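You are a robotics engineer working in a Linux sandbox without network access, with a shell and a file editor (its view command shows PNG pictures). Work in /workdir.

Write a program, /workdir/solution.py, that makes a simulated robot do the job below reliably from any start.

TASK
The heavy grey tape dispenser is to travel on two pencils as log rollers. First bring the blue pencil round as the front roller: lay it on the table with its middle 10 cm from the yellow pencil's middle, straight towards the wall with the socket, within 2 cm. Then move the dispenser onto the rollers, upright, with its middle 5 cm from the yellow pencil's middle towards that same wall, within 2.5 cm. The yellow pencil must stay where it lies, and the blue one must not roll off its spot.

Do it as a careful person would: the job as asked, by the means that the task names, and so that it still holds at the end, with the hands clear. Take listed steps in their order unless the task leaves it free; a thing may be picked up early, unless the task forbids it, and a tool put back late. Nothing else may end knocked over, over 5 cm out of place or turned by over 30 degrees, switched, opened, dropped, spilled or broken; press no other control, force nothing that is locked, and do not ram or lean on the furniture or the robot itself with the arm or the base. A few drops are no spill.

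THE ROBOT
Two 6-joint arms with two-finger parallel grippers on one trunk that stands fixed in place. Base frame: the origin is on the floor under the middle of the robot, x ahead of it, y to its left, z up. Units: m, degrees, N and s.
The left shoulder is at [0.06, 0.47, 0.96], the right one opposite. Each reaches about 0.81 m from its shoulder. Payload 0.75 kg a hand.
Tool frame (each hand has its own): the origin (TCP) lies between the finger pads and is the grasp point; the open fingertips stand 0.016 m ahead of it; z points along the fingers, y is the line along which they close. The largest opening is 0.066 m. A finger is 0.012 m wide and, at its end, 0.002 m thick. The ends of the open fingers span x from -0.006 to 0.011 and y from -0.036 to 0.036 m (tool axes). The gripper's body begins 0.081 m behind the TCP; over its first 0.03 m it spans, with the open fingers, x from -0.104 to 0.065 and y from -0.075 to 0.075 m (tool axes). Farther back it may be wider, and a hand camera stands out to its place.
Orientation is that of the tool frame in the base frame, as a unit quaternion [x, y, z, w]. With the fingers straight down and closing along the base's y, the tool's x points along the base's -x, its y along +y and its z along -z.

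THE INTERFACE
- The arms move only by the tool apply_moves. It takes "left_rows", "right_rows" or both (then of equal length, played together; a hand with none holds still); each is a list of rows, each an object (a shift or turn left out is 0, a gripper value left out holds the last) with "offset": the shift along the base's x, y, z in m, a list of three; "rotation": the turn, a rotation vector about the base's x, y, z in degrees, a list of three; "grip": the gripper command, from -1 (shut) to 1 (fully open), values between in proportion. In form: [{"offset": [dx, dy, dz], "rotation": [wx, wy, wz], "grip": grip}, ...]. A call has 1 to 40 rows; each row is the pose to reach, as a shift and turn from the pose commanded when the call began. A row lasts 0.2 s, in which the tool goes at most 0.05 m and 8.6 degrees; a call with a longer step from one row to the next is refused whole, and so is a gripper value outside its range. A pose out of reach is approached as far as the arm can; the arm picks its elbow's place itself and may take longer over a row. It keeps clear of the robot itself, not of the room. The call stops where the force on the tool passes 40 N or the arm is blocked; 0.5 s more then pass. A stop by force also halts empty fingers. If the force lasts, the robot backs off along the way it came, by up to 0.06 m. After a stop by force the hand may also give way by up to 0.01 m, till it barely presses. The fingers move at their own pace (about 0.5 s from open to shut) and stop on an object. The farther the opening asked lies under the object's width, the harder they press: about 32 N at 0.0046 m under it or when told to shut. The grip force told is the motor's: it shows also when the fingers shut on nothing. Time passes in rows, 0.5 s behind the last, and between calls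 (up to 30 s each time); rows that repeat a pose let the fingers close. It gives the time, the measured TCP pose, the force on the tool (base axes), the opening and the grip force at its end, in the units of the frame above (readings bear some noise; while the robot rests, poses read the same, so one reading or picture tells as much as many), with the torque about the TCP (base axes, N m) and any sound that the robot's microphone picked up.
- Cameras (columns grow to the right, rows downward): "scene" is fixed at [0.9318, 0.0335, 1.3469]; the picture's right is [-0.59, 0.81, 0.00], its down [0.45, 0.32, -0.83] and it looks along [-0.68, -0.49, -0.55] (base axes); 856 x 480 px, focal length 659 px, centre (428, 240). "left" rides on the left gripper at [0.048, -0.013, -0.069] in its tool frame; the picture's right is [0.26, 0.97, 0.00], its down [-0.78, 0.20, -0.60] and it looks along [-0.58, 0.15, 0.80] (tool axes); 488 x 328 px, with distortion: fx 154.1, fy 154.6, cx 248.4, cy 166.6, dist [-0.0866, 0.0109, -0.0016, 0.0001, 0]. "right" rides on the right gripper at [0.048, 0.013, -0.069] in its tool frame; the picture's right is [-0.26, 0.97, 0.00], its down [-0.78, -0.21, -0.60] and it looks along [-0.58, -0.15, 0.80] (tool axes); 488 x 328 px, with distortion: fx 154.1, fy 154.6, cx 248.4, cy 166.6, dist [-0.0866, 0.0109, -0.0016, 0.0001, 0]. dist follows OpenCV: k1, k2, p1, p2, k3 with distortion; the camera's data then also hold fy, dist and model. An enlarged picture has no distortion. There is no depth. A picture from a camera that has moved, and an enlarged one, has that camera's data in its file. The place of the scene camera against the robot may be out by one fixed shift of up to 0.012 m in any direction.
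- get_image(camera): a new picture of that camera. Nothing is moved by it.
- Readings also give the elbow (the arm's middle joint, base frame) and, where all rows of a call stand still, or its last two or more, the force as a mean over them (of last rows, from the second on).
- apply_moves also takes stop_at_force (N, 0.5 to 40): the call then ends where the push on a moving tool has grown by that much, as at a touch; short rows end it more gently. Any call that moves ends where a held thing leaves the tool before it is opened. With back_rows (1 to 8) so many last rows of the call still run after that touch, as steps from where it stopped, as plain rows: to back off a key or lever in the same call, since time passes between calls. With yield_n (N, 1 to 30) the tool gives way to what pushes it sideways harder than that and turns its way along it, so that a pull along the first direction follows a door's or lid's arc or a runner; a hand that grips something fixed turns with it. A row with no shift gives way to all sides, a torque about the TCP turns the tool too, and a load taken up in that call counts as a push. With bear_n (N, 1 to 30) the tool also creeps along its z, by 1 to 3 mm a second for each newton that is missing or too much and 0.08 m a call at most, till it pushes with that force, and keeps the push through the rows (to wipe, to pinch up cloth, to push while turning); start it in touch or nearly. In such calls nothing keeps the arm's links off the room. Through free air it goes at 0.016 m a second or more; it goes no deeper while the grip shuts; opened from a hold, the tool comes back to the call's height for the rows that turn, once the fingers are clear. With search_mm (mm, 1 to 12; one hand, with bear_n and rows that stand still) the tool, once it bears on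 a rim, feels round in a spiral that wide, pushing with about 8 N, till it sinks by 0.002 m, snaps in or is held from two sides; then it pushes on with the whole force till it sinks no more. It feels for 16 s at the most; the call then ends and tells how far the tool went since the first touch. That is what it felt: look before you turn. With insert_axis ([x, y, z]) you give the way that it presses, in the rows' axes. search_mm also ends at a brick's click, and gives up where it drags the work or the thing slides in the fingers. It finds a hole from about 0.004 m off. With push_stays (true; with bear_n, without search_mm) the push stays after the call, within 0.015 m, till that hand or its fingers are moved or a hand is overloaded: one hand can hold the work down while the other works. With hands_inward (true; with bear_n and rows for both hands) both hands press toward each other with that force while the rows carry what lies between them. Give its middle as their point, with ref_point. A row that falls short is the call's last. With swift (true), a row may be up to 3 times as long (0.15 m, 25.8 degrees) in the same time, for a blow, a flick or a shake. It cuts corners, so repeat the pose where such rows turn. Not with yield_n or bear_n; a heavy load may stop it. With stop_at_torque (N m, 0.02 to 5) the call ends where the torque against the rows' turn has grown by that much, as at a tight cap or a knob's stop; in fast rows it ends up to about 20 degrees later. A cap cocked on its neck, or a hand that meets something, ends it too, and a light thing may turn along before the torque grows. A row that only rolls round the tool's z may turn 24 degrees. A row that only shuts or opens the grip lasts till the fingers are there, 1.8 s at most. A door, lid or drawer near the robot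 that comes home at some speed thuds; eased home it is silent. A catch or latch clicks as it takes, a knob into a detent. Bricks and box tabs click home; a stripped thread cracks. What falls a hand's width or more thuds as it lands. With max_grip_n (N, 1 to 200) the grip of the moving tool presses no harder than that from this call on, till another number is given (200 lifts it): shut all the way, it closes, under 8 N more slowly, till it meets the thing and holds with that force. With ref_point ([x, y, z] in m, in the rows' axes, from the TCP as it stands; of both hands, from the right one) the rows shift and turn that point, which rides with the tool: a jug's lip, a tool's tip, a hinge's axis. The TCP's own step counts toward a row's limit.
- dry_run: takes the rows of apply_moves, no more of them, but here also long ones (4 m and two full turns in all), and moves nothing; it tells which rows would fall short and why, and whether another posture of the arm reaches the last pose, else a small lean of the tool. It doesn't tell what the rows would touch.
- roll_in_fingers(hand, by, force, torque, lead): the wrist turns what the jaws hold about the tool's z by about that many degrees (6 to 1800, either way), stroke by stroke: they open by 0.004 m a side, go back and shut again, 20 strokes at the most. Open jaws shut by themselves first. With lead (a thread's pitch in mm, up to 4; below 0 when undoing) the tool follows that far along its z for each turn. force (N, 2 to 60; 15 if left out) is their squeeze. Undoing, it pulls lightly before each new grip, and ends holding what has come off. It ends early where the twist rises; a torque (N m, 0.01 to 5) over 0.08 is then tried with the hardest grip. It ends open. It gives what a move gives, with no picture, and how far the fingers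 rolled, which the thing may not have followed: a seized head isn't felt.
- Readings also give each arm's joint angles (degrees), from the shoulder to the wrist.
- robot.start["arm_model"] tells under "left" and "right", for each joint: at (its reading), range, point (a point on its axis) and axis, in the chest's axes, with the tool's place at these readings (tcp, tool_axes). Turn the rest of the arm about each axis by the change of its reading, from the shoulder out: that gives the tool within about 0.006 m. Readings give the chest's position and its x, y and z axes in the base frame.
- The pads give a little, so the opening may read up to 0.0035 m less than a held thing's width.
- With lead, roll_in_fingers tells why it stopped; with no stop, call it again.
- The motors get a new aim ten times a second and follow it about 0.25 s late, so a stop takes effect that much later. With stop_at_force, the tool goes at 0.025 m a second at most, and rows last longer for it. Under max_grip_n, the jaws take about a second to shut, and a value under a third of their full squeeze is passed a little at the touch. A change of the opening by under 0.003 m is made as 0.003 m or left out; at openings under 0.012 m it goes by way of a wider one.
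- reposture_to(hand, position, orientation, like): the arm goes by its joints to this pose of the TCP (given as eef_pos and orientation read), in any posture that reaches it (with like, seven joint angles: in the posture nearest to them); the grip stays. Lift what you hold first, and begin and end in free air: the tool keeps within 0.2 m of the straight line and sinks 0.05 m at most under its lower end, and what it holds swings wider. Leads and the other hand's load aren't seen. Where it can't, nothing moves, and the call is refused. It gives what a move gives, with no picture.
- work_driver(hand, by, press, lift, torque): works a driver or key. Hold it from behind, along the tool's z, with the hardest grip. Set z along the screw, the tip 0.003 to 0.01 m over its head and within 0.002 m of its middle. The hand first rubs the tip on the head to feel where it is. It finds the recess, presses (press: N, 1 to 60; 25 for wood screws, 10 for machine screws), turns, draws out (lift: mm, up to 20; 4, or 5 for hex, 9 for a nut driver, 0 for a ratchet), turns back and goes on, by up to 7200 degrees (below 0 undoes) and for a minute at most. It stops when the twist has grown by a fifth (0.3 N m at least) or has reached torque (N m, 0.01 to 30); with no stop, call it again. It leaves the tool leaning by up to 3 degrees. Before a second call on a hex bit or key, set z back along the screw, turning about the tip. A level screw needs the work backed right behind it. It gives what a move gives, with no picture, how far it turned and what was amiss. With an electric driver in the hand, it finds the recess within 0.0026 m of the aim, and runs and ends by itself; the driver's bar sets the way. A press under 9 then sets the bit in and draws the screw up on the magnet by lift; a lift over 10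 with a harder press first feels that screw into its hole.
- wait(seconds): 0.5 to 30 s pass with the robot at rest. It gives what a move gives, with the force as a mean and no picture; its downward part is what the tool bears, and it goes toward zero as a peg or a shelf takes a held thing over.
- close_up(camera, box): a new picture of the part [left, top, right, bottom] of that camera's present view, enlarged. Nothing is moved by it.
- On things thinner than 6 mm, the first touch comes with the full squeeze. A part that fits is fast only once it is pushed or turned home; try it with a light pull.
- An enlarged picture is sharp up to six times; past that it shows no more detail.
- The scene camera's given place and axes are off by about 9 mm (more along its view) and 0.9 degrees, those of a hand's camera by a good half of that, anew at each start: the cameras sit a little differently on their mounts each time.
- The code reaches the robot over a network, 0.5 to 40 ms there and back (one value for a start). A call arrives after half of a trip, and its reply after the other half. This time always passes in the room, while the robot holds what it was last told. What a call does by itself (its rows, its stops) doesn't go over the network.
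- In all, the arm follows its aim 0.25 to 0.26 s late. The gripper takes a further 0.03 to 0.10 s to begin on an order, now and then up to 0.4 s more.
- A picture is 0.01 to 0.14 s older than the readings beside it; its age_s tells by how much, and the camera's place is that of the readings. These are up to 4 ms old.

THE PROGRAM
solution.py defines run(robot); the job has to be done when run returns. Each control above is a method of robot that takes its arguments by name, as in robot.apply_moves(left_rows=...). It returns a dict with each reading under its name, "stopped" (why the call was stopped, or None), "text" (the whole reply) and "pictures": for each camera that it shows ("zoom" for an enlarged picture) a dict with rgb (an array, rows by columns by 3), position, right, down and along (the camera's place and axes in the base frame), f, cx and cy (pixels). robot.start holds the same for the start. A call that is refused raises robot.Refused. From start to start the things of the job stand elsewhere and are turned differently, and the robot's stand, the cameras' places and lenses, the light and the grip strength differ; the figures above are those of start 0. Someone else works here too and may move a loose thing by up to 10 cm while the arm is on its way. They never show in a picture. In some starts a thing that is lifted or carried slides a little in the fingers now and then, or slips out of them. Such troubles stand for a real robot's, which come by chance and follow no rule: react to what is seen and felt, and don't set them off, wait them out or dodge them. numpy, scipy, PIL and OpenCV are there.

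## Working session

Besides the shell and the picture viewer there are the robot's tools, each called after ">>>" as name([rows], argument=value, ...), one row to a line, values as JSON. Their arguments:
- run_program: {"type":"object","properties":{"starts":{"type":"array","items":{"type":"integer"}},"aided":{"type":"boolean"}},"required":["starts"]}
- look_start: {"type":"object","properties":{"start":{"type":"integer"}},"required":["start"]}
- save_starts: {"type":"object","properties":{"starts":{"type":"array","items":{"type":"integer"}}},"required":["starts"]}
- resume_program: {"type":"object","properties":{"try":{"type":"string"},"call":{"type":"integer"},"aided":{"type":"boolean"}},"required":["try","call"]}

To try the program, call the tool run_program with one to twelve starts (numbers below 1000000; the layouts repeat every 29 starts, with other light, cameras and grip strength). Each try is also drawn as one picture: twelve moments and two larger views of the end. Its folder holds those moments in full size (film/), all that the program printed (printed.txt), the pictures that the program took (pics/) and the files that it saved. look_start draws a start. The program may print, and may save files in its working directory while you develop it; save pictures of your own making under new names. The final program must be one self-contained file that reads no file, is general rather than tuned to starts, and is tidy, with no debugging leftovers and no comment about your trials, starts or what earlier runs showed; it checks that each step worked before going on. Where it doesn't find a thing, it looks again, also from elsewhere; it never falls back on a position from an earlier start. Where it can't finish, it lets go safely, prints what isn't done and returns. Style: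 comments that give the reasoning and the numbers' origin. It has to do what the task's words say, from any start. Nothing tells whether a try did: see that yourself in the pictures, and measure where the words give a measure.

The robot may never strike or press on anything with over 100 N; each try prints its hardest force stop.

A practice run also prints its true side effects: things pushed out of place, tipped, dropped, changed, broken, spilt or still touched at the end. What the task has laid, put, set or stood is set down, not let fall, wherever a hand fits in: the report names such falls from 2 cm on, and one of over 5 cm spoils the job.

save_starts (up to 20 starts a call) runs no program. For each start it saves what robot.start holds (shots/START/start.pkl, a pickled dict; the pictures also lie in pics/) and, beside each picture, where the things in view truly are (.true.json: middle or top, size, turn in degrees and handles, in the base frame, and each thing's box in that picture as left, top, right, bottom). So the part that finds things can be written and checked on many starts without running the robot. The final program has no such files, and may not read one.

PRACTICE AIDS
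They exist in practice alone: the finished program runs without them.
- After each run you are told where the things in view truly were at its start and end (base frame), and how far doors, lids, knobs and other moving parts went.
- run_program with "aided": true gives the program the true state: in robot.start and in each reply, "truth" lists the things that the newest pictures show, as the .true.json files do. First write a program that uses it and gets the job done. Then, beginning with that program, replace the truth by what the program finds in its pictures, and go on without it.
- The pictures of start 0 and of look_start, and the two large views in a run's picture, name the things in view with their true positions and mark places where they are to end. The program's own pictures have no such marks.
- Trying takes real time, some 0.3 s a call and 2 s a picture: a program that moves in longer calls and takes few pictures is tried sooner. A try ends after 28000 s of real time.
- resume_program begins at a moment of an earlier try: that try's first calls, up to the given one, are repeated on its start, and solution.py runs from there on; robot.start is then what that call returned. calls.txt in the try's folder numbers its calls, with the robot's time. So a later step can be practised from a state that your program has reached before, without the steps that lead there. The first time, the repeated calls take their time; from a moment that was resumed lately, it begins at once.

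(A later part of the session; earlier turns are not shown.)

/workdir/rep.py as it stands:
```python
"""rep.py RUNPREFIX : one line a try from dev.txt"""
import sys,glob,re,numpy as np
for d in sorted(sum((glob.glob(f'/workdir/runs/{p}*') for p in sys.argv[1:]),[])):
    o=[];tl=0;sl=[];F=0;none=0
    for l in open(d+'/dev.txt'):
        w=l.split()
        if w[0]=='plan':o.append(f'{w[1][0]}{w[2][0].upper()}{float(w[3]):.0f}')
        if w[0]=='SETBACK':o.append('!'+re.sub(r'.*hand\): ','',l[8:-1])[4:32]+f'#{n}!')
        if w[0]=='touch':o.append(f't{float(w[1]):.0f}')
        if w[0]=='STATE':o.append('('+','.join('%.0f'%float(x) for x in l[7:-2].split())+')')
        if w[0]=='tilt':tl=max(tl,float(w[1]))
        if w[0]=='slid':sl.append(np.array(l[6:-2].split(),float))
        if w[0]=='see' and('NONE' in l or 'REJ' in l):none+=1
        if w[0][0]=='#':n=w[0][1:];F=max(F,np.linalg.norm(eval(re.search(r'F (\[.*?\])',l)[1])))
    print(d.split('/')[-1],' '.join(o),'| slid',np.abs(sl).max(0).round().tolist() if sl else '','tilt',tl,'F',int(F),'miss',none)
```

>>> run_program(starts=[1015], aided=true)

```text
start 1015: the program ran to its end; ended at 248 s after 235 calls; force stops 0; side effects: none; picture: runs/024_start1015/film.png
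truly, at the start (base frame, m): pencil middle [0.42, -0.776, 0.764], turned -135.0 degrees; table front strip top [0.392, -0.704, 0.76], turned -135.0 degrees; tape dispenser middle [0.689, -0.421, 0.796], turned -45.0 degrees; pencil middle [0.507, -0.575, 0.764], turned -135.0 degrees
truly, at the end (base frame, m): pencil middle [0.576, -0.638, 0.764], turned -135.0 degrees; table front strip top [0.392, -0.704, 0.76], turned -135.0 degrees; tape dispenser middle [0.546, -0.614, 0.803], turned -45.0 degrees; pencil middle [0.508, -0.576, 0.764], turned -135.0 degrees
Setback: the dispenser has been moved
Done.
calls 235 t 248.3 off [1.6, 8.7, 4.1]
```

```bash
cd /workdir && python3 rep.py 024; sed -n '/^swing/,$p' runs/024_start1015/dev.txt | grep -v "^try\|^tips" | cut -c1-150 | head -150
```

```text
024_start1015 (0,205,239) bR0 t3 t4 (0,8,239) dR28 !dispenser has been moved#60! (0,8,330) dR24 t-1 (0,7,293) dR28 t0 (1,7,138) dR28 t1 (3,7,5) (2,9,4) | slid [0.0, 0.0] tilt 0 F 32 miss 5
swing 0.57 0.575
plan dispenser right 24.0
  #68 t74.3 right 2 [ 679.3 -364.7  940.3] F [12.9, 1.3, 3.7] T [0.11, -0.19, 0.07] w 0.066 0.0   
go right [ 0.678 -0.365  0.947] left [-0.7  2.9  3.5]
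see #69 yellow right 0.03 part [ 505.6 -577.7 -134.9    0.2   -0.     0. ] [0. 0. 3.] err [-1.4, -2.7, 0.1]
see #70 blue right 0.03 whole [ 574.9 -640.8 -134.9   -0.9    0.1    0.6] [0.3 0.2 4. ] err [-1.1, -2.8, 0.1]
see #71 dispenser right 0.03 whole [ 745.2 -353.   -41.3   -1.1    0.4   -2.3] [13.1  0.1 95. ] err [2.2, -4.0, -1.3]
  #72 t79.9 right 19 [ 645.4 -355.1  922.5] F [29.8, 3.5, 0.7] T [-0.15, 0.44, 0.14] w 0.066 0.1   
go right [ 0.645 -0.36   0.928] left [ 0.5 -2.3  3.2]
see #73 dispenser right 0.03 whole [ 744.8 -352.5  -41.3   -0.2    0.1   -1.9] [ 4.4  2.3 37. ] err [1.8, -3.5, -1.3]
  #74 t81.8 right 3 [ 655.9 -348.7  905.5] F [0.9, -1.0, 5.3] T [0.09, 0.42, 0.09] w 0.066 0.0   
go right [ 0.656 -0.349  0.898] left [ 1.7  2.2 -8.1]
see #75 dispenser right 0.03 whole [ 744.7 -352.7  -41.2    0.1   -0.    -1.8] [ 2.6  0.6 37. ] err [1.7, -3.7, -1.2]
  #76 t84.1 right 4 [ 664.  -338.5  875. ] F [-23.0, -3.5, 1.2] T [-0.15, 0.39, 0.17] w 0.066 0.1   
go right [ 0.664 -0.342  0.876] left [ 1.2 -1.7  0.5]
see #77 dispenser right 0.03 part [ 744.7 -352.8  -41.2    0.1   -0.    -1.7] [ 1.4  0.2 35. ] err [1.7, -3.8, -1.2]
  #78 t85.9 right 3 [ 668.7 -339.5  866.7] F [-26.1, -4.3, -0.2] T [0.14, -0.34, -0.11] w 0.066 0.0   
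go right [ 0.667 -0.34   0.867] left [-0.7  1.7 -0. ]
  #79 t86.9 right 2 [ 668.7 -335.4  862.7] F [-8.2, -1.1, 2.6] T [-0.1, -0.28, 0.0] w 0.066 0.0   
go right [ 0.668 -0.339  0.863] left [ 0.5 -1.3  0.3]
  #80 t87.8 right 2 [ 671.1 -335.6  861.5] F [-26.1, -3.0, -0.9] T [0.13, -0.34, -0.16] w 0.066 0.0   
go right [ 0.669 -0.338  0.86 ] left [-1.1 -0.3 -1.3]
  #81 t89.1 right 4 [ 672.7 -333.9  847.3] F [-24.4, -5.2, 2.4] T [0.08, 0.41, 0.1] w 0.066 0.1   
go right [ 0.673 -0.334  0.848] left [1.  1.8 0.9]
  #82 t90.5 right 4 [ 677.8 -327.2  840.6] F [-1.9, -0.7, 3.5] T [-0.14, 0.4, 0.19] w 0.066 0.0   
go right [ 0.675 -0.331  0.839] left [-1.3 -2.1 -1.5]
  #83 t91.8 right 4 [ 677.1 -329.1  827.2] F [-26.7, -5.0, 2.0] T [0.11, -0.25, -0.14] w 0.066 0.0   
go right [ 0.678 -0.328  0.83 ] left [2.2 2.7 2.6]
  #84 t92.9 right 3 [ 682.8 -323.1  821.8] F [-28.3, -4.7, 1.5] T [-0.04, -0.33, -0.06] w 0.066 0.0   
go right [ 0.681 -0.325  0.821] left [-0.676 -0.44  -1.168]
  #85 t94.7 right 4 [ 683.  -321.6  821.4] F [-11.9, -2.8, 3.8] T [0.22, 0.26, 0.04] w 0.016 32.9   
  #86 t95.6 right 2 [ 683.  -321.6  821.4] F [-18.5, -3.3, -2.3] T [0.18, 0.0, -0.04] w 0.016 33.3   
  #87 t97.5 right 7 [ 669.8 -334.   821.7] F [30.8, 5.5, -7.9] T [0.01, -0.21, -0.14] w 0.016 33.3   
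go right [ 0.667 -0.34   0.821] left [-1.6 -4.3 -0.5]
  #88 t99.3 right 6 [ 657.1 -350.7  822.2] F [13.0, 2.4, -9.0] T [0.02, -0.3, -0.19] w 0.016 33.3   
go right [ 0.655 -0.355  0.822] left [-1.  -2.7 -0.5]
  #89 t101.0 right 6 [ 645.8 -368.3  824.6] F [-27.5, 0.6, -2.9] T [-0.23, 0.0, -0.16] w 0.016 33.3   
go right [ 0.645 -0.371  0.822] left [ 0.2 -0.1 -2.5]
  #90 t102.7 right 6 [ 638.3 -383.5  826.2] F [-31.8, 0.6, -2.2] T [-0.31, -0.03, -0.2] w 0.016 33.3   
go right [ 0.636 -0.385  0.823] left [-0.5  0.4 -3.8]
  #91 t103.7 right 2 [ 638.6 -383.4  825.8] F [-1.6, -1.1, 1.6] T [-0.28, 0.6, 0.11] w 0.016 33.1   
go right [ 0.636 -0.385  0.82 ] left [-0.8  0.3 -5.6]
  #92 t104.6 right 2 [ 638.3 -383.6  823.7] F [7.0, -0.7, 2.1] T [-0.23, 0.35, 0.16] w 0.016 32.9   
go right [ 0.636 -0.385  0.817] left [-0.5  0.5 -6.5]
  #93 t105.5 right 2 [ 638.4 -383.4  822.8] F [-10.8, 0.3, 3.6] T [-0.26, 0.32, 0.15] w 0.016 33.9   
go right [ 0.636 -0.385  0.814] left [-0.6  0.3 -8.6]
  #94 t106.5 right 2 [ 638.8 -383.7  821.9] F [6.4, -1.5, 7.3] T [-0.34, 0.52, 0.21] w 0.016 32.8   
go right [ 0.636 -0.385  0.811] left [ -1.    0.6 -10.7]
  #95 t107.4 right 2 [ 638.9 -383.7  821.8] F [4.6, -2.6, 9.4] T [-0.33, 0.66, 0.26] w 0.016 33.3   
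go right [ 0.636 -0.385  0.808] left [ -1.1   0.6 -13.6]
touch -0.636
  #96 t108.3 right 2 [ 638.  -383.8  825.8] F [-32.4, 1.2, -3.5] T [-0.3, -0.01, -0.14] w 0.016 32.7   
  #97 t110.1 right 4 [ 640.3 -383.   829.5] F [-18.4, 0.8, -0.8] T [-0.08, -0.03, 0.0] w 0.066 0.2   
  #98 t111.4 right 4 [ 641.3 -390.4  839.7] F [-2.3, 0.3, -7.3] T [0.08, -0.38, -0.2] w 0.066 0.1   
go right [ 0.638 -0.392  0.843] left [-1.3  0.3  3. ]
  #99 t112.9 right 5 [ 639.9 -402.6  861.6] F [1.8, 1.3, -8.1] T [0.02, -0.4, -0.2] w 0.066 0.0   
go right [ 0.638 -0.404  0.865] left [-0.3  0.6  3. ]
  #100 t114.5 right 5 [ 641.8 -420.7  905.7] F [-5.4, 1.6, -6.9] T [0.05, -0.37, -0.2] w 0.066 0.2   
go right [ 0.637 -0.423  0.9  ] left [-2.8 -0.3 -6. ]
  #101 t119.0 right 20 [ 646.8 -369.4  942.1] F [1.0, 0.0, -9.7] T [0.15, -0.32, 0.03] w 0.066 0.1   
go right [ 0.646 -0.373  0.952] left [-0.3 -0.1  7.5]
see #102 blue right 0.03 part [ 574.9 -642.2 -134.9   -0.9    0.1    0.6] [0.2 0.2 3. ] err [-1.1, -4.2, 0.1]
see #103 dispenser right 0.03 whole [ 702.5 -367.9   -2.6   -0.    -0.2    0. ] [  6.5   0.5 101. ] err [-0.5, -1.9, 0.4]
  #104 t122.9 right 11 [ 509.9 -572.8  971.6] F [20.2, -4.3, -0.5] T [-0.22, -0.42, -0.08] w 0.066 0.1   
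go right [ 0.506 -0.577  0.96 ] left [ -2.3  -2.2 -13.5]
see #105 yellow right 0.03 whole [ 506.7 -575.3 -134.9    0.1    0.     0. ] [1.4 0.9 4. ] err [-0.3, -0.3, 0.1]
see #106 blue right 0.03 part [ 575.6 -639.9 -134.9   -0.9    0.1    0.6] [0.5 0.5 3. ] err [-0.4, -1.9, 0.1]
see #107 dispenser right 0.03 NONE   err 
see #108 dispenser right 0.12 NONE   err 
STATE [  0.5   7.4 293.2]
plan dispenser right 28.0
  #109 t128.6 right 11 [ 647.6 -376.3  947.4] F [-27.4, -5.6, -5.9] T [0.19, -0.4, 0.01] w 0.066 0.0   
go right [ 0.649 -0.376  0.953] left [2.  2.4 1.5]
see #110 blue right 0.03 part [ 575.8 -640.1 -134.9   -0.9    0.1    0.6] [0.7 0.7 3. ] err [-0.2, -2.1, 0.1]
see #111 dispenser right 0.03 whole [ 703.6 -367.4   -2.7    1.2    0.2   -0.4] [  6.8   0.3 105. ] err [0.6, -1.4, 0.3]
  #112 t131.1 right 5 [ 637.  -364.4  885.5] F [23.3, 4.5, -3.0] T [-0.03, 0.4, -0.12] w 0.066 0.1   
go right [ 0.639 -0.365  0.895] left [2.1 0.1 6.8]
see #113 dispenser right 0.03 part [ 704.7 -368.    -2.8    1.4   -0.    -0.4] [ 8.5  2.7 61. ] err [1.7, -2.0, 0.2]
  #114 t133.1 right 4 [ 657.4 -365.9  868.2] F [-18.6, -2.2, 2.0] T [-0.18, 0.38, -0.03] w 0.066 0.1   
go right [ 0.657 -0.366  0.865] left [ 1.1 -0.5 -6.5]
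see #115 dispenser right 0.03 part [ 704.5 -367.9   -2.7    1.5   -0.    -0.1] [ 6.4  0.6 64. ] err [1.5, -1.9, 0.3]
  #116 t135.1 right 4 [ 671.1 -367.3  839.4] F [-20.9, -3.8, 3.2] T [-0.05, -0.12, -0.01] w 0.066 0.1   
go right [ 0.669 -0.366  0.843] left [-0.574  0.211  0.318]
see #117 dispenser right 0.03 part [ 703.8 -367.9   -2.7    1.4   -0.     0.3] [ 9.1  1.6 60. ] err [0.8, -1.9, 0.3]
  #118 t137.4 right 4 [ 674.7 -367.6  829.5] F [-21.6, -4.8, 2.4] T [0.21, -0.4, 0.04] w 0.066 0.0   
go right [ 0.674 -0.366  0.834] left [0.203 0.24  0.662]
  #119 t138.9 right 5 [ 683.5 -367.   812.1] F [-23.0, -4.2, 3.1] T [-0.11, 0.09, -0.01] w 0.066 0.0   
go right [ 0.683 -0.367  0.817] left [ 0.53  -0.854  0.332]
  #120 t140.3 right 4 [ 687.8 -367.6  803.9] F [-20.3, -4.2, 4.5] T [-0.02, 0.41, -0.11] w 0.066 0.1   
go right [ 0.688 -0.367  0.808] left [ 0.801 -0.495 -0.33 ]
  #121 t141.6 right 4 [ 693.7 -369.   793.8] F [-22.9, -3.7, 4.5] T [-0.11, 0.17, -0.02] w 0.066 0.1   
go right [ 0.692 -0.367  0.799] left [-0.545  0.643  0.909]
  #122 t142.8 right 3 [ 696.7 -369.4  785.9] F [-21.7, -3.8, 4.3] T [-0.1, 0.0, 0.01] w 0.066 0.0   
go right [ 0.697 -0.368  0.79 ] left [ 1.03   0.81  -0.048]
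  #123 t144.4 right 4 [ 697.5 -369.2  786.1] F [-12.0, -0.1, 5.3] T [-0.32, 0.04, -0.13] w 0.058 33.0   
  #124 t145.3 right 2 [ 698.1 -368.6  787.2] F [-25.5, -3.5, -2.6] T [0.03, -0.37, 0.08] w 0.058 32.4   
  #125 t146.8 right 5 [ 692.  -376.2  786.1] F [29.0, 7.3, -8.5] T [0.14, 0.37, -0.14] w 0.058 33.4   
go right [ 0.688 -0.377  0.79 ] left [-3.2 -1.7 -0.4]
  #126 t148.4 right 5 [ 683.6 -384.5  786.1] F [26.5, 7.0, -9.6] T [0.29, -0.16, -0.01] w 0.058 33.3   
go right [ 0.679 -0.386  0.79 ] left [-3.7 -2.8 -0.6]
  #127 t149.9 right 5 [ 674.8 -393.1  785.8] F [23.1, 7.0, -9.5] T [0.35, -0.19, 0.03] w 0.058 32.9   
go right [ 0.671 -0.395  0.79 ] left [-3.7 -3.4 -0.5]
  #128 t151.4 right 5 [ 665.8 -402.   785.8] F [24.3, 6.5, -11.8] T [0.27, 0.0, -0.06] w 0.058 33.1   
go right [ 0.662 -0.405  0.79 ] left [-3.5 -3.9 -0.6]
  #129 t153.0 right 5 [ 656.5 -411.4  785.7] F [23.4, 6.1, -11.4] T [0.25, -0.13, -0.02] w 0.058 33.2   
go right [ 0.653 -0.414  0.79 ] left [-3.1 -3.7 -0.7]
  #130 t154.5 right 5 [ 648.1 -420.4  785.6] F [19.3, 4.7, -11.8] T [0.37, -0.5, 0.23] w 0.058 32.8   
go right [ 0.645 -0.423  0.789] left [-3.4 -4.  -0.7]
  #131 t156.0 right 5 [ 638.6 -430.2  785.5] F [21.9, 6.0, -13.2] T [0.4, -0.38, 0.12] w 0.058 33.0   
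go right [ 0.636 -0.433  0.789] left [-2.7 -3.5 -0.7]
  #132 t157.6 right 5 [ 629.5 -439.9  785.4] F [18.4, 5.1, -12.7] T [0.36, -0.53, 0.22] w 0.058 33.1   
go right [ 0.627 -0.442  0.789] left [-2.4 -3.1 -0.8]
  #133 t159.1 right 5 [ 621.2 -448.3  785.6] F [17.0, 4.4, -13.3] T [0.36, -0.54, 0.21] w 0.058 33.4   
go right [ 0.619 -0.451  0.789] left [-2.8 -4.  -1.1]
  #134 t160.6 right 5 [ 610.8 -458.9  785.3] F [17.9, 5.4, -12.9] T [0.33, -0.01, -0.02] w 0.058 33.0   
go right [ 0.61  -0.461  0.789] left [-1.1 -2.7 -0.9]
  #135 t162.2 right 5 [ 602.5 -467.9  785.2] F [14.5, 3.2, -14.0] T [0.23, -0.54, 0.24] w 0.058 32.8   
go right [ 0.602 -0.47   0.789] left [-1.4 -3.  -0.9]
  #136 t163.7 right 5 [ 593.2 -477.6  785.4] F [17.7, 3.8, -14.3] T [0.49, -0.19, 0.06] w 0.058 32.8   
go right [ 0.593 -0.48   0.789] left [-0.8 -2.6 -1.3]
  #137 t164.6 right 2 [ 593.7 -479.9  785.4] F [2.1, 2.1, -1.5] T [0.11, 0.41, -0.18] w 0.058 33.0   
go right [ 0.593 -0.48   0.784] left [-1.3 -0.4 -6. ]
  #138 t165.6 right 2 [ 594.2 -479.9  785.1] F [2.6, 1.6, 3.9] T [0.26, 0.51, -0.17] w 0.058 32.9   
go right [ 0.593 -0.48   0.781] left [-1.8 -0.4 -8.7]
  #139 t166.5 right 2 [ 594.6 -480.   785. ] F [-2.9, 0.8, 5.2] T [0.24, 0.49, -0.13] w 0.058 33.2   
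go right [ 0.593 -0.48   0.778] left [ -2.2  -0.3 -11.6]
  #140 t167.4 right 2 [ 595.5 -479.9  784.7] F [-1.5, 1.8, 7.4] T [0.34, 0.45, -0.16] w 0.058 32.5   
go right [ 0.593 -0.48   0.775] left [ -3.1  -0.4 -14.3]
  #141 t168.4 right 2 [ 596.  -480.   784.6] F [-5.5, 0.8, 10.6] T [0.3, 0.36, -0.13] w 0.058 33.1   
go right [ 0.593 -0.48   0.772] left [ -3.6  -0.3 -17.2]
touch 0.463
  #142 t169.3 right 2 [ 594.7 -481.6  786.3] F [-8.1, -2.1, -5.2] T [0.36, -0.26, 0.1] w 0.058 33.4   
  #143 t171.7 right 4 [ 594.5 -481.6  786. ] F [3.6, 0.4, 0.4] T [-0.09, 0.23, -0.23] w 0.066 0.0   
  #144 t173.0 right 4 [ 593.4 -476.6  802.8] F [16.7, -1.1, -11.2] T [0.13, -0.34, 0.19] w 0.066 0.1   
go right [ 0.59  -0.475  0.803] left [-4.3  0.6 -4. ]
  #145 t174.3 right 4 [ 582.2 -463.7  823.8] F [17.3, 3.1, -9.4] T [0.13, -0.31, 0.29] w 0.066 0.0   
go right [ 0.581 -0.466  0.825] left [-2.1 -3.  -3.5]
  #146 t175.7 right 4 [ 566.6 -451.9  856.1] F [16.8, 2.5, -7.2] T [0.12, -0.29, 0.23] w 0.066 0.0   
go right [ 0.566 -0.452  0.859] left [-1.   0.1 -1.5]
  #147 t177.0 right 4 [ 545.4 -429.6  907.4] F [17.0, 2.8, -5.8] T [0.11, -0.35, 0.2] w 0.066 0.0   
go right [ 0.544 -0.43   0.91 ] left [-1.5  0.1 -1.5]
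  #148 t179.1 right 8 [ 603.4 -484.8  958.4] F [-28.2, 2.0, -7.2] T [-0.16, -0.39, -0.04] w 0.066 0.1   
go right [ 0.601 -0.488  0.96 ] left [-1.3 -1.4 -1.4]
see #149 yellow right 0.03 whole [ 506.4 -576.7 -135.1    0.1   -0.     0. ] [0. 0. 4.] err [-0.6, -1.7, -0.1]
see #150 blue right 0.03 whole [ 575.5 -640.5 -135.2   -0.7    0.1    0.6] [0. 0. 4.] err [-0.5, -2.5, -0.2]
see #151 dispenser right 0.03 whole [ 600.1 -486.7  -44.7    2.8    0.5    0.5] [  5.6   0.8 105. ] err [0.1, -1.7, 0.3]
STATE [  0.7   6.6 138.3]
plan dispenser right 28.0
  #152 t181.3 right 2 [ 602.3 -485.2  960.1] F [19.2, 0.4, 2.1] T [-0.01, 0.09, 0.03] w 0.066 0.2   
go right [ 0.6   -0.487  0.963] left [-1.3  0.4  0.5]
```

View /workdir/runs/024_start1015/film.png

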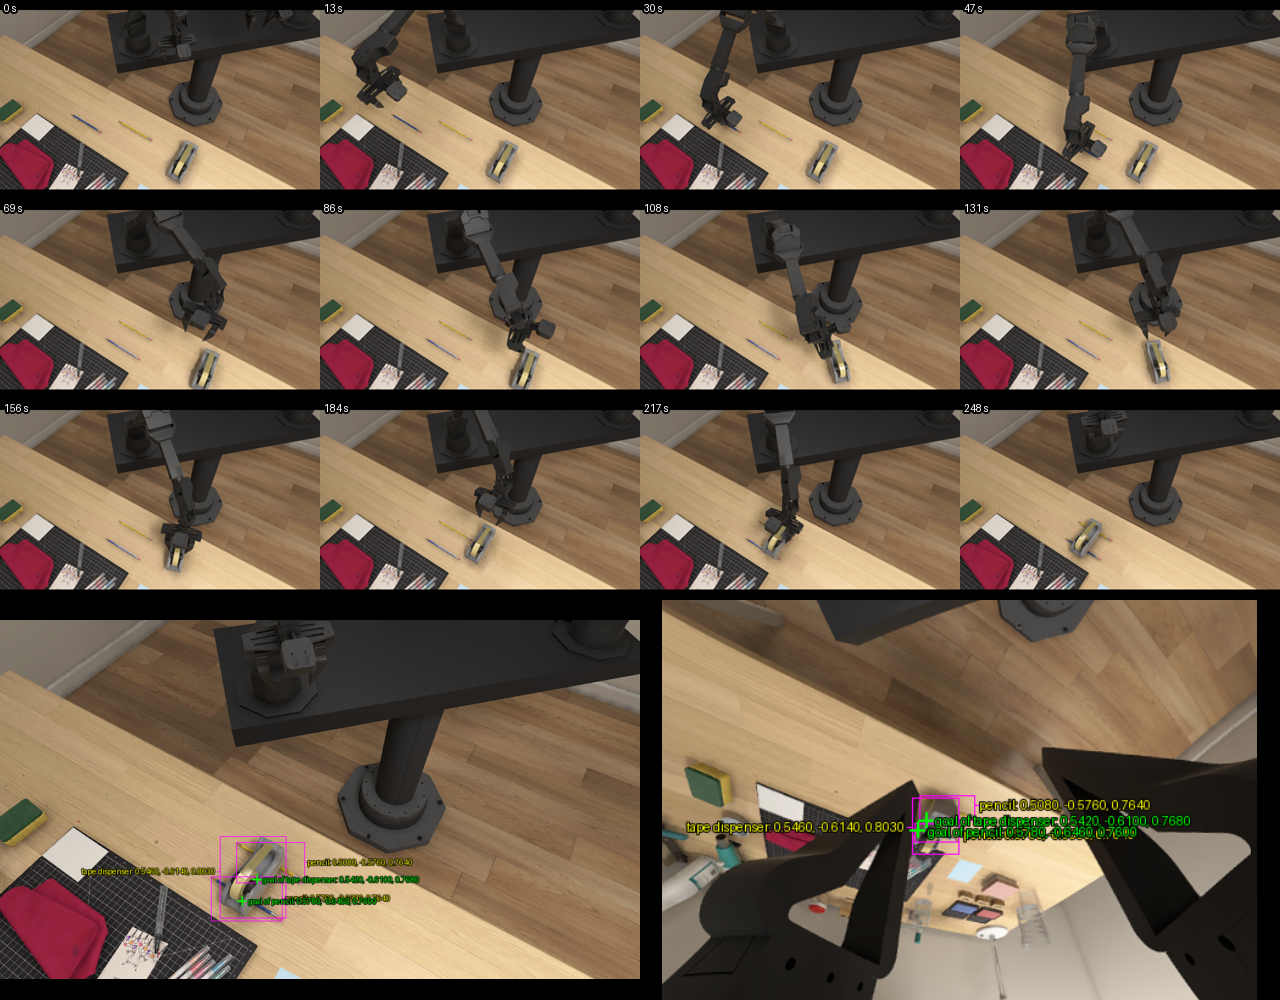

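```bash
cd /workdir && cat build.sh && ls src && ./build.sh final && wc -l solution.py && awk 'length>100 {print FILENAME": "FNR": "length}' solution.py; grep -n "note(\|watch\|SIGHTS\|truth\|#DEV" solution.py
```

```text
#!/bin/bash
# dev build -> core.py and solution.py ; "build.sh final" strips the DEV lines
cd /workdir; cat src/[a-z]_*.py > core.py
if [ "$1" = final ]; then cat src/[a-y]_*.py | grep -v '#DEV' | python3 -c "
import sys,re;s=sys.stdin.read();s=re.sub(r'\n{4,}','\n\n\n',s);sys.stdout.write(s.rstrip()+'\n')" > solution.py; else cp core.py solution.py; fi
python3 -c "import ast;ast.parse(open('solution.py').read())" && wc -l solution.py
a_geom.py
b_view.py
c_pencil.py
d_disp.py
e_tips.py
f_kin.py
g_belief.py
h_arm.py
i_eyes.py
j_job.py
z_dev.py
1459 solution.py
1459 solution.py
solution.py: 1380: 103
```

```bash
cd /workdir && sed -n 1,520p solution.py
```

```text
"""Put the tape dispenser on two pencils as log rollers.

The program looks at the table, does the first step that is still open, and looks again: the blue
pencil is laid 10 cm ahead of the yellow one, then the dispenser is set on both. A slip or a moved
thing thus only costs another round. The yellow pencil is never handled.

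Poses are 4 x 4 matrices in the base frame, lengths are metres and angles radians. Sizes and
colours are those of the things themselves; the limits of rows and forces are the interface's.
"""

import cv2
import numpy as np
from scipy.optimize import least_squares
from scipy.spatial.transform import Rotation

MM = 0.001
DEG = np.pi / 180
UP = np.array([0.0, 0.0, 1.0])
FINGERS_DOWN = np.diag([-1.0, 1.0, -1.0])  # tool axes; the hand's camera is on the -x side
TABLE_Z = 0.76  # height of the table's top; every landing on it is still made by touch
SIDES = ("left", "right")
PENCILS = ("yellow", "blue")
THINGS = (*PENCILS, "dispenser")
LABELS = {"yellow": "yellow pencil", "blue": "blue pencil", "dispenser": "dispenser"}


class Setback(Exception):
    """A step didn't work out; the job looks at the table again and goes on from what it sees."""


# ---------------------------------------------------------------------------- geometry

def unit(v):
    return v / np.linalg.norm(v, axis=-1, keepdims=True)


def turn(vector):
    """Rotation matrix of a rotation vector (radians)."""
    return cv2.Rodrigues(np.asarray(vector, float))[0]


def turn_of(matrix):
    """Rotation vector (radians) of a rotation matrix."""
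    return Rotation.from_matrix(matrix).as_rotvec()


def pose_of(rotation, position):
    pose = np.eye(4)
    pose[:3, :3], pose[:3, 3] = rotation, position
    return pose


def small_pose(six):
    """Pose from a shift and a rotation vector."""
    return pose_of(turn(six[3:]), six[:3])


def inverse(pose):
    return pose_of(pose[:3, :3].T, -pose[:3, :3].T @ pose[:3, 3])


def carry(pose, points):
    """Points given in the frame of a pose, in the frame that the pose is given in."""
    return np.asarray(points) @ pose[:3, :3].T + pose[:3, 3]


def shifted(pose, shift):
    return pose_of(pose[:3, :3], pose[:3, 3] + shift)


def between(start, end):
    """Shift and rotation vector, in base axes, that lead from one pose to another."""
    return np.r_[end[:3, 3] - start[:3, 3], turn_of(end[:3, :3] @ start[:3, :3].T)]


def nudged(pose, six):
    """A pose moved by a shift and a rotation vector in base axes."""
    return pose_of(turn(six[3:]) @ pose[:3, :3], pose[:3, 3] + six[:3])


def backed(tool, distance):
    """A tool pose drawn back along the fingers."""
    return shifted(tool, -distance * tool[:3, 2])


def distance_on_table(a, b):
    return np.linalg.norm(a[:2, 3] - b[:2, 3])


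def on_table(x, y, yaw, height=0.0):
    """Pose of an upright thing; its own origin is under its middle, its x along its length."""
    return pose_of(turn(UP * yaw), [x, y, TABLE_Z + height])


def yaw_of(pose):
    return np.arctan2(pose[1, 0], pose[0, 0])


def wrapped(angle, period=2 * np.pi):
    return (angle + period / 2) % period - period / 2


# ---------------------------------------------------------------------------- pictures

def told_pose(picture):
    axes = np.column_stack([picture[k] for k in ("right", "down", "along")])
    return pose_of(Rotation.from_matrix(axes).as_matrix(), picture["position"])


class View:
    """A picture together with the best known pose of its camera."""

    def __init__(self, picture, pose):
        self.picture, self.pose = picture, pose
        # Log colours: their differences ignore shade, and the offset tames the grain in the dark.
        logs = np.log(picture["rgb"].astype(np.float32) + 8)
        self.logs = logs - self._wood(logs[::3, ::3].reshape(-1, 3))

    @staticmethod
    def _wood(logs):
        """Colour of the pale table. Taking colours relative to it cancels light and cast."""
        warmth = logs[:, 0] - logs[:, 2]
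        warm = logs[(warmth > 0.2) & (warmth < 0.9) & (logs[:, 1] > logs[:, 2] + 0.1)]
        if len(warm) < 50:
            warm = logs
        level = np.percentile(warm[:, 1], 80)
        # Burnt-out pixels have lost their colour, so the hue is taken from those next in line.
        warm = warm[warm[:, 0] <= max(np.log(250 + 8), np.percentile(warm[:, 0], 30))]
        hue = np.median(warm[warm[:, 1] >= np.percentile(warm[:, 1], 65)], axis=0)
        return (hue - hue[1] + level).astype(np.float32)

    def pixels(self, points):
        """Pixel positions of base-frame points; far outside for those behind the camera."""
        cam = self.picture
        local = carry(inverse(self.pose), points)
        depth = np.maximum(local[..., 2], 1e-4)
        x, y = local[..., 0] / depth, local[..., 1] / depth
        if "dist" in cam:
            k1, k2, p1, p2, k3 = cam["dist"]
            r2 = x * x + y * y
            gain = 1 + r2 * (k1 + r2 * (k2 + r2 * k3))
            x, y = (x * gain + 2 * p1 * x * y + p2 * (r2 + 2 * x * x),
                    y * gain + p1 * (r2 + 2 * y * y) + 2 * p2 * x * y)
        pixels = np.stack([cam["cx"] + cam["f"] * x, cam["cy"] + cam.get("fy", cam["f"]) * y], -1)
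        return np.clip(pixels, -2e4, 2e4)

    def colours(self, points):
        """Relative log red, green and blue at a grid of points; NaN outside the picture."""
        at = (self.pixels(points) - 0.5).astype(np.float32)
        found = cv2.remap(self.logs, at.reshape(len(at), -1, 2), None, cv2.INTER_LINEAR,
                          borderMode=cv2.BORDER_CONSTANT, borderValue=(np.nan,) * 3)
        return np.moveaxis(found.reshape(*at.shape[:-1], 3), -1, 0)

    def planes(self, points, directions):
        """Normals (camera axes) of the planes through the lens and lines of the room."""
        return unit(np.cross(points - self.pose[:3, 3], directions)) @ self.pose[:3, :3]

    def pixel_size(self, points):
        return carry(inverse(self.pose), points)[..., 2] / self.picture["f"]


def table_grid(centre, radius, step, height):
    """A square grid of points at some height over the table."""
    span = np.arange(-radius, radius, step)
    x, y = np.meshgrid(centre[0] + span, centre[1] + span)
    return np.stack([x, y, np.full_like(x, TABLE_Z + height)], -1)


def in_work_space(points):
    """Ahead of the robot's stand and within an arm's length of a shoulder (0.06, +-0.47)."""
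    x, y = points[..., 0], points[..., 1]
    return (x > 0.18) & (np.hypot(x - 0.06, np.abs(y) - 0.47) < 0.85)


class Sighting:
    """What one picture tells of one thing: each model point lies in a plane through the lens."""

    def __init__(self, pose, points, normals, sigmas, whole=True):
        self.pose, self.whole = pose, whole
        self.points, self.normals, self.sigmas = map(np.array, (points, normals, sigmas))

    def misfit(self, in_camera):
        """Distances from the planes, in sigmas, with the thing at this pose in camera axes."""
        return np.sum(carry(in_camera, self.points) * self.normals, axis=1) / self.sigmas


# ---------------------------------------------------------------------------- pencils

# A pencil is 172 mm long and 7.5 mm thick. Its own x runs from the middle to the point; the
# paint reaches from the ferrule to the sharpened cone.
PENCIL_HALF = 86 * MM
PENCIL_RADIUS = 3.7 * MM
ROLLER_HEIGHT = 2 * PENCIL_RADIUS
PAINT_FROM, PAINT_TO = -62.3 * MM, 72.6 * MM


def paint(colours, name):
    """From 0 (wood, grey or black) to 1 (this pencil's paint)."""
    red, green, blue = colours
    if name == "blue":  # grey is 0.5 bluer than the wood, the paint 1.3 and more
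        amount = np.minimum((blue - red - 0.7) / 0.4, (blue - green - 0.4) / 0.25)
    else:  # the tape and the cone are up to 0.3 yellower than the wood, the paint 0.7 and more
        amount = np.minimum((green - blue - 0.25) / 0.3, (0.45 - (red - green)) / 0.2)
    return np.nan_to_num(np.clip(amount, 0, 1) * (np.fmax(green, blue) > -1.2))


def streaks(view, name, centre, radius, shortest):
    """The middle and direction of each slender patch of a pencil's paint around a point."""
    grid = table_grid(centre, radius, 1.5 * MM, PENCIL_RADIUS)
    mask = cv2.blur(paint(view.colours(grid), name).astype(np.float32), (2, 2)) > 0.4
    count, labels, stats, _ = cv2.connectedComponentsWithStats(np.uint8(mask & in_work_space(grid)))
    for label in range(1, count):
        if stats[label, cv2.CC_STAT_AREA] < 30:  # less than 2 cm of half the pencil's width
            continue
        points = grid[labels == label]
        spread, axes = np.linalg.eigh(np.cov(points[:, :2].T))
        width, length = np.sqrt(12 * np.abs(spread))
        if width < 18 * MM and max(2.2 * width, shortest) < length < 190 * MM:
            yield points.mean(0), np.r_[axes[:, 1], 0]


def find_pencil(view, name, centre, radius):
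    """The best sighting of a pencil lying on the table around a point, or None."""
    traced = [trace_pencil(view, name, *streak)
              for streak in streaks(view, name, centre, radius, shortest=20 * MM)]
    return max(traced, key=lambda scored: scored[0], default=(0, None))[1]


def trace_pencil(view, name, middle, along):
    """Follow a streak of paint both ways, across gaps; gives a score and the sighting."""
    s, t = np.arange(-170, 170.1, 0.5) * MM, np.arange(-11, 11.1, 0.5) * MM
    for _ in range(3):
        across = np.cross(UP, along)
        colours = view.colours(middle + s[:, None, None] * along + t[:, None] * across)
        painted = paint(colours, name)
        on = cv2.morphologyEx((painted.sum(1) > 3).astype(np.uint8), cv2.MORPH_OPEN,
                              np.ones((21, 1))).ravel() > 0
        if on.sum() < 60:
            return 0, None
        # A facet that mirrors a lamp loses its colour, but outshines the wood on either side.
        beside = np.fmax(colours[2][:, :1], colours[2][:, -1:])
        glint = np.nan_to_num(np.clip((colours[2] - beside - 0.1) / 0.1, 0, 1))
        body = np.maximum(painted, glint)[on]
        slope, offset = np.polyfit(s[on], body @ t / body.sum(1), 1, w=body.sum(1))
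        middle, along = middle + offset * across, unit(along + slope * across)

    core = colours[:, :, np.abs(t) <= 1.5 * MM].mean(2)
    widths = painted.sum(1)
    ends, kinds = [], []
    for last, way in ((np.flatnonzero(on)[0], -1), (np.flatnonzero(on)[-1], 1)):
        beyond = way * (s - s[last])
        full = np.median(widths[(beyond > -10 * MM) & (beyond < -4 * MM)])
        near = (beyond > -4.1 * MM) & (beyond < 2.1 * MM)
        end = s[last] + way * (np.minimum(widths[near] / full, 1).sum() * 0.5 - 4.25) * MM
        ends.append(end)
        kinds.append(pencil_end(core, way * (s - end)))

    seen, length = ends[1] - ends[0], PAINT_TO - PAINT_FROM
    whole = set(kinds) == {"eraser", "point"}
    # 20 % is what a hand camera's unknown tilt and height can do to a length.
    if kinds[0] == kinds[1] or seen > 1.2 * length or seen < (0.8 if whole else 0.25) * length:
        return 0, None
    if kinds[0] == "point" or kinds[1] == "eraser":
        along, ends, kinds = -along, [-ends[1], -ends[0]], kinds[::-1]
    own = (PAINT_FROM, PAINT_TO)
    centre = np.mean([end - x for end, x, kind in zip(ends, own, kinds) if kind])
    pose = on_table(*(middle + centre * along)[:2], np.arctan2(along[1], along[0]))

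    points, normals, sigmas = [], [], []
    for end, x, kind in zip(ends, own, kinds):
        spot = middle + end * along
        sigma = np.hypot(0.5 * MM, 0.5 * view.pixel_size(spot))
        on_axis = np.array([x if kind else end - centre, 0, PENCIL_RADIUS])
        points.append(on_axis)
        normals.append(view.planes(spot, along))
        sigmas.append(sigma)
        if kind:  # the paint's end is seen on the side of the pencil that faces the lens
            sideways = unit(np.cross(view.pose[:3, 3] - spot, along))
            points.append(on_axis + 0.8 * PENCIL_RADIUS * np.cross(along, sideways) @ pose[:3, :3])
            normals.append(view.planes(spot, sideways))
            sigmas.append(sigma)
    return on.mean() + whole, Sighting(pose, points, normals, sigmas, whole)


def pencil_end(colours, beyond):
    """What follows the paint: "eraser", "point", or None where something else covers it."""
    def mean(start, stop):
        part = colours[:, (beyond > start * MM) & (beyond < stop * MM)]
        return part.mean(1) if part.size else np.full(3, np.nan)

    red, green, blue = mean(3, 8)  # 13 mm of steel ferrule or of orange cone
    far_red, far_green, far_blue = mean(15, 20)  # the pink eraser, or the table
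    redder, bluer = far_red - far_green, far_blue - far_green  # pink is both; glare clips its red
    if (redder > 0.17 or redder > max(0.22 - bluer, 0)) and red - blue < -0.1:
        return "eraser"
    if red - blue > 0.05 and red - green > 0.05 and red > -0.9 and redder < 0.15:
        return "point"
    return None


# ---------------------------------------------------------------------------- dispenser

# The dispenser is 150 x 58 x 72 mm; its own x runs from the cutter to the roll. Its edges are
# rounded by BEVEL, and CHEEK is the side outline (x, z) of the roundings' centres.
BEVEL = 4 * MM
DISPENSER_SIZE = np.array([150, 58, 72]) * MM
CHEEK = MM * np.array([(-70, 4), (-70, 53), (-63, 53), (-55, 39), (-48, 31), (-38, 28),
                       (-8, 32), (17, 43), (28, 47), (35, 48), (42, 45), (63, 30), (69, 22),
                       (71, 12), (71, 4)])
CHEEK_Y = 24.2 * MM
STRIP = MM * np.array([(-67, 56), (26, 72), (26, 71), (-67, 55)])  # the tape, from cutter to roll
POST_X = -64 * MM  # the post that bears the cutter; it is 57 mm high
GREY, TAPE, HUB = 1, 2, 3


def dispenser_slabs():
    """The shape as outlines (x, z), each drawn out from one y to another, with its material."""
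    def disc(radius):
        angles = np.linspace(0, 2 * np.pi, 16, endpoint=False)
        return np.c_[31 + radius * np.cos(angles), 40 + radius * np.sin(angles)] * MM

    sides = unit(np.roll(CHEEK, -1, 0) - CHEEK)
    cheek = CHEEK + BEVEL * unit(sides + np.roll(sides, 1, 0)) @ [[0, 1], [-1, 0]]
    trough = MM * np.array([(-75, 0), (-75, 55), (-61, 55), (-59, 18), (74, 18), (74, 0)])
    slabs = []
    for side in (-MM, MM):
        slabs += [(cheek, 19 * side, 28 * side, GREY), (trough, 9.5 * side, 19 * side, GREY),
                  (disc(16), 9.5 * side, 19 * side, HUB)]
    return slabs + [(outline, -9.5 * MM, 9.5 * MM, stuff)
                    for outline, stuff in ((trough, GREY), (disc(32), TAPE), (STRIP, TAPE))]


def dispenser_edges():
    """Points about 4 mm apart inside the rounded edges, and the edges' directions there."""
    lines = [(np.insert(a, 1, y), np.insert(b, 1, y))
             for y in (-CHEEK_Y, CHEEK_Y) for a, b in zip(CHEEK, np.roll(CHEEK, -1, 0))]
    lines += [(np.insert(a, 1, -CHEEK_Y), np.insert(a, 1, CHEEK_Y)) for a in CHEEK[:2]]
    points, directions = [], []
    for a, b in lines:
        count = max(1, round(np.linalg.norm(b - a) / (4 * MM)))
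        points += [a + (b - a) * (k + 0.5) / count for k in range(count)]
        directions += [unit(b - a)] * count
    return np.array(points), np.array(directions)


SLABS = dispenser_slabs()
EDGE_POINTS, EDGE_DIRECTIONS = dispenser_edges()


def draw_dispenser(pose, lens, to_pixels, shape):
    """The material seen at each pixel: the slabs painted from the farthest to the nearest."""
    canvas = np.zeros(shape, np.uint8)
    lens_y = carry(inverse(pose), lens)[1]
    for outline, y0, y1, stuff in sorted(SLABS, key=lambda s: -abs((s[1] + s[2]) / 2 - lens_y)):
        a, b = (np.round(to_pixels(carry(pose, np.insert(outline, 1, y, 1)))).astype(np.int32)
                for y in (y0, y1))
        for face in (a, b, *np.stack([a, b, np.roll(b, 1, 0), np.roll(a, 1, 0)], 1)):
            cv2.fillPoly(canvas, [face], stuff)
    return canvas


def find_dispenser(view, centre, radius, height=0.0):
    """A sighting of the dispenser standing upright around a point, or None."""
    step, level, half = 3 * MM, height + 35 * MM, 50
    grid = table_grid(centre, radius + half * step, step, level)
    red, green, blue = view.colours(grid)
    # The plastic is darker than the wood and 0.3 to 0.6 bluer, less so on its shaded flanks,
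    # which the wood lights. What is much darker (the robot, the mat, deep shade) may hide it
    # or lie behind it, and counts neither way.
    bluer, lit = blue - red, green > -1.25
    grey = lit & (green < 0.1) & (bluer > np.minimum(0.24 + 0.2 * green, 0.2)) & (bluer < 0.75)
    other = lit & ~grey & ((green > -0.6) | (bluer < -0.1))
    grey, other = grey.astype(np.float32), other.astype(np.float32)
    yellowish = other * ((green - red > -0.03) & (green - blue > -0.1))
    evidence = {GREY: grey - other, TAPE: yellowish - grey, 0: other - grey,
                HUB: np.nan_to_num(np.clip(-4 * (green + 0.7), -2, 2))}

    # The likely places are grey patches with bare wood around them.
    lens = view.pose[:3, 3]
    wood = ((np.abs(green) < 0.5) & (np.abs(bluer) < 0.25)).astype(np.float32)
    crowd = cv2.GaussianBlur(grey, (0, 0), 8) * cv2.blur(wood, (81, 81)) ** 2
    crowd *= in_work_space(grid) & (np.linalg.norm(grid[..., :2] - centre[:2], axis=2) < radius)
    guesses = []
    for _ in range(6):
        row, column = np.unravel_index(crowd.argmax(), crowd.shape)
        if crowd[row, column] < 0.02:
            break
        cv2.circle(crowd, (int(column), int(row)), 25, 0, -1)
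        spot, slack = grid[row, column], 20
        size = (2 * (half + slack) + 1,) * 2
        cuts = {k: cv2.getRectSubPix(e, size, (float(column), float(row)))
                for k, e in evidence.items()}

        def to_cells(points):
            rays = points - lens
            flat = lens + rays * (spot[2] - lens[2]) / np.minimum(rays[:, 2:], -MM)
            return (flat - spot)[:, :2] / step + half

        for yaw in np.arange(0, 360, 8) * DEG:
            drawn = draw_dispenser(on_table(*spot[:2], yaw, height), lens, to_cells,
                                   (2 * half + 1,) * 2)
            around = cv2.dilate(drawn, np.ones((7, 7))) > 0
            fit = sum(cv2.matchTemplate(cut, ((drawn == k) & around).astype(np.float32),
                                        cv2.TM_CCORR) for k, cut in cuts.items())
            _, top, _, at = cv2.minMaxLoc(fit)
            guesses.append((top / around.sum(), *(spot[:2] + (np.array(at) - slack) * step), yaw))
    if not guesses or max(guesses)[0] < 0.4:
        return None
    sighting = trace_dispenser(view, on_table(*max(guesses)[1:], height))
    return sighting


def trace_dispenser(view, pose):
    """Snap the model's outline to where grey meets wood, searching ever more narrowly."""
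    guess, sighting = pose, None
    slack = np.array([20 * MM, 20 * MM, 15 * MM, 4 * DEG, 4 * DEG, 10 * DEG])
    for reach in (12 * MM, 6 * MM, 3 * MM, 3 * MM):
        sighting = dispenser_outline(view, pose, reach)
        if sighting is None:
            return None
        in_camera = inverse(view.pose) @ guess
        fit = least_squares(
            lambda x: np.r_[softened(sighting.misfit(in_camera @ small_pose(x * slack))), x],
            np.zeros(6))
        pose = guess @ small_pose(fit.x * slack)
    good = np.abs(sighting.misfit(inverse(view.pose) @ pose)) < 1
    if good.sum() < 20 or good.mean() < 0.7:
        return None
    points = sighting.points[good]
    whole = np.ptp(points[:, 0]) > 0.12 and np.ptp(points[:, 1]) > 0.04 and good.sum() > 35
    return Sighting(pose, points, sighting.normals[good], sighting.sigmas[good], whole)


def softened(misfit, knee=1.5):
    """Misfits whose squares grow only slowly past the knee, so that stray edges pull little."""
    return np.sign(misfit) * knee * np.sqrt(2 * (np.hypot(1, misfit / knee) - 1))


def dispenser_outline(view, pose, reach):
    lens = view.pose[:3, 3]
    outward = unit(np.cross(EDGE_POINTS - carry(inverse(pose), lens), EDGE_DIRECTIONS))
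    outward = np.r_[outward, -outward]
    directions = np.tile(EDGE_DIRECTIONS, (2, 1))
    points = np.tile(EDGE_POINTS, (2, 1)) + BEVEL * outward

    drawn = draw_dispenser(pose, lens, view.pixels, view.logs.shape[:2])

    def stuff_at(offset):
        at = view.pixels(carry(pose, points + offset * outward)).astype(np.float32)
        return cv2.remap(drawn, at[None], None, cv2.INTER_NEAREST)[0]

    # A flank seen from within 20 degrees of straight above mirrors the wood. There the grey
    # ends at the flank's upper edge, not at its foot.
    steep = np.abs(outward[:, 2]) < np.sin(20 * DEG)
    on_flank = (np.abs(points[:, :2]) > DISPENSER_SIZE[:2] / 2 - 1.5 * MM).any(1)
    foot = points[:, 2] < 2 * BEVEL
    keep = np.where(steep & on_flank, ~foot, stuff_at(3 * MM) == 0) & (stuff_at(-3 * MM) == GREY)
    keep &= (stuff_at(3 * MM) == 0) | (np.abs(directions[:, 2]) < 0.6)
    if keep.sum() < 20:
        return None
    points, directions, outward = points[keep], directions[keep], outward[keep]

    step, band = 0.25 * MM, 8  # the colours are compared over 2 mm on either side of an edge
    offsets = np.arange(-reach - band * step, reach + band * step, step)
    lanes = np.array([-1.5, -0.5, 0.5, 1.5])[:, None] * MM
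    probes = (points[:, None, None] + offsets[:, None, None] * outward[:, None, None]
              + lanes * directions[:, None, None])
    red, green, blue = view.colours(carry(pose, probes)).mean(3)

    def bands(values):
        means = np.lib.stride_tricks.sliding_window_view(values, band, axis=1).mean(2)
        return means[:, :-band], means[:, band:]

    (inner, outer), (inner_light, outer_light) = bands(red - blue), bands(green)
    plausible = (inner < -0.12) & (outer > -0.25) & (inner_light > -1.3) & (outer_light > -1.1)
    contrast = np.where(plausible, outer - inner, 0)
    best = contrast.argmax(1)
    found = (contrast.max(1) > 0.12) & (best > 0) & (best < contrast.shape[1] - 1)
    if found.sum() < 20:
        return None
    edges = carry(pose, points + (offsets[best + band] - step / 2)[:, None] * outward)
    # Neighbouring points share the model's errors, so each counts for little, and less still
    # in the shadow at the foot.
    sigmas = np.hypot(np.where(foot[keep], 3 * MM, 1.5 * MM), view.pixel_size(edges))
    normals = view.planes(edges, directions @ pose[:3, :3].T)
    return Sighting(pose, points[found], normals[found], sigmas[found])


def dispenser_markings(view, sunk):
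    """The changes of hue across the strip of tape and the cheeks, if all lies that much lower."""
    x, y = np.meshgrid(np.arange(-70, 26, 2) * MM, np.arange(-36, 36, 0.5) * MM, indexing="ij")
    on_strip, on_cheek = np.abs(y) < 18 * MM, np.abs(y) > 20 * MM
    z = np.where(on_strip, np.interp(x, *STRIP[:2].T), np.interp(x, *CHEEK[1:-2].T))
    red, green, blue = view.colours(np.stack([x, y, z - sunk], -1))
    hue = np.where(on_strip, 2 * green - red - blue, red - blue)  # olive on grey; grey on wood
    hue = cv2.blur(np.where((on_strip | on_cheek) & (green > -1.5), hue, np.nan), (3, 1))
    changes = np.tanh(np.nan_to_num(hue[:, 4:] - hue[:, :-4]).ravel() / 0.3)
    return changes / (np.linalg.norm(changes) + 1e-6)


def dispenser_sunk(first, now):
    """How far it has slid down between two views of the holding hand, posed in its own frame."""
    wanted = dispenser_markings(first, 0)
    depths = np.arange(0, 33, 2) * MM  # the fingers overlap its flanks by 31 mm
    return max(depths, key=lambda depth: wanted @ dispenser_markings(now, depth))


# ---------------------------------------------------------------------------- fingertips

TIP_AHEAD = 16 * MM  # of the TCP
TIP_CORNER_X = 8 * MM  # the fingertip's corner on the camera's side, in the tool frame


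def find_fingertips(view, opening):
    """A sighting of the fingertips' inner corners against the table, all in the tool's frame."""
    x, y = np.meshgrid(np.arange(-10, 26, 0.2) * MM, np.arange(-18, 20, 0.2) * MM, indexing="ij")
    points, normals = [], []
    for side in (-1, 1):
        grid = np.stack([x, side * (opening / 2 + y), np.full_like(x, TIP_AHEAD)], -1)
        light = view.colours(grid)[1]
```

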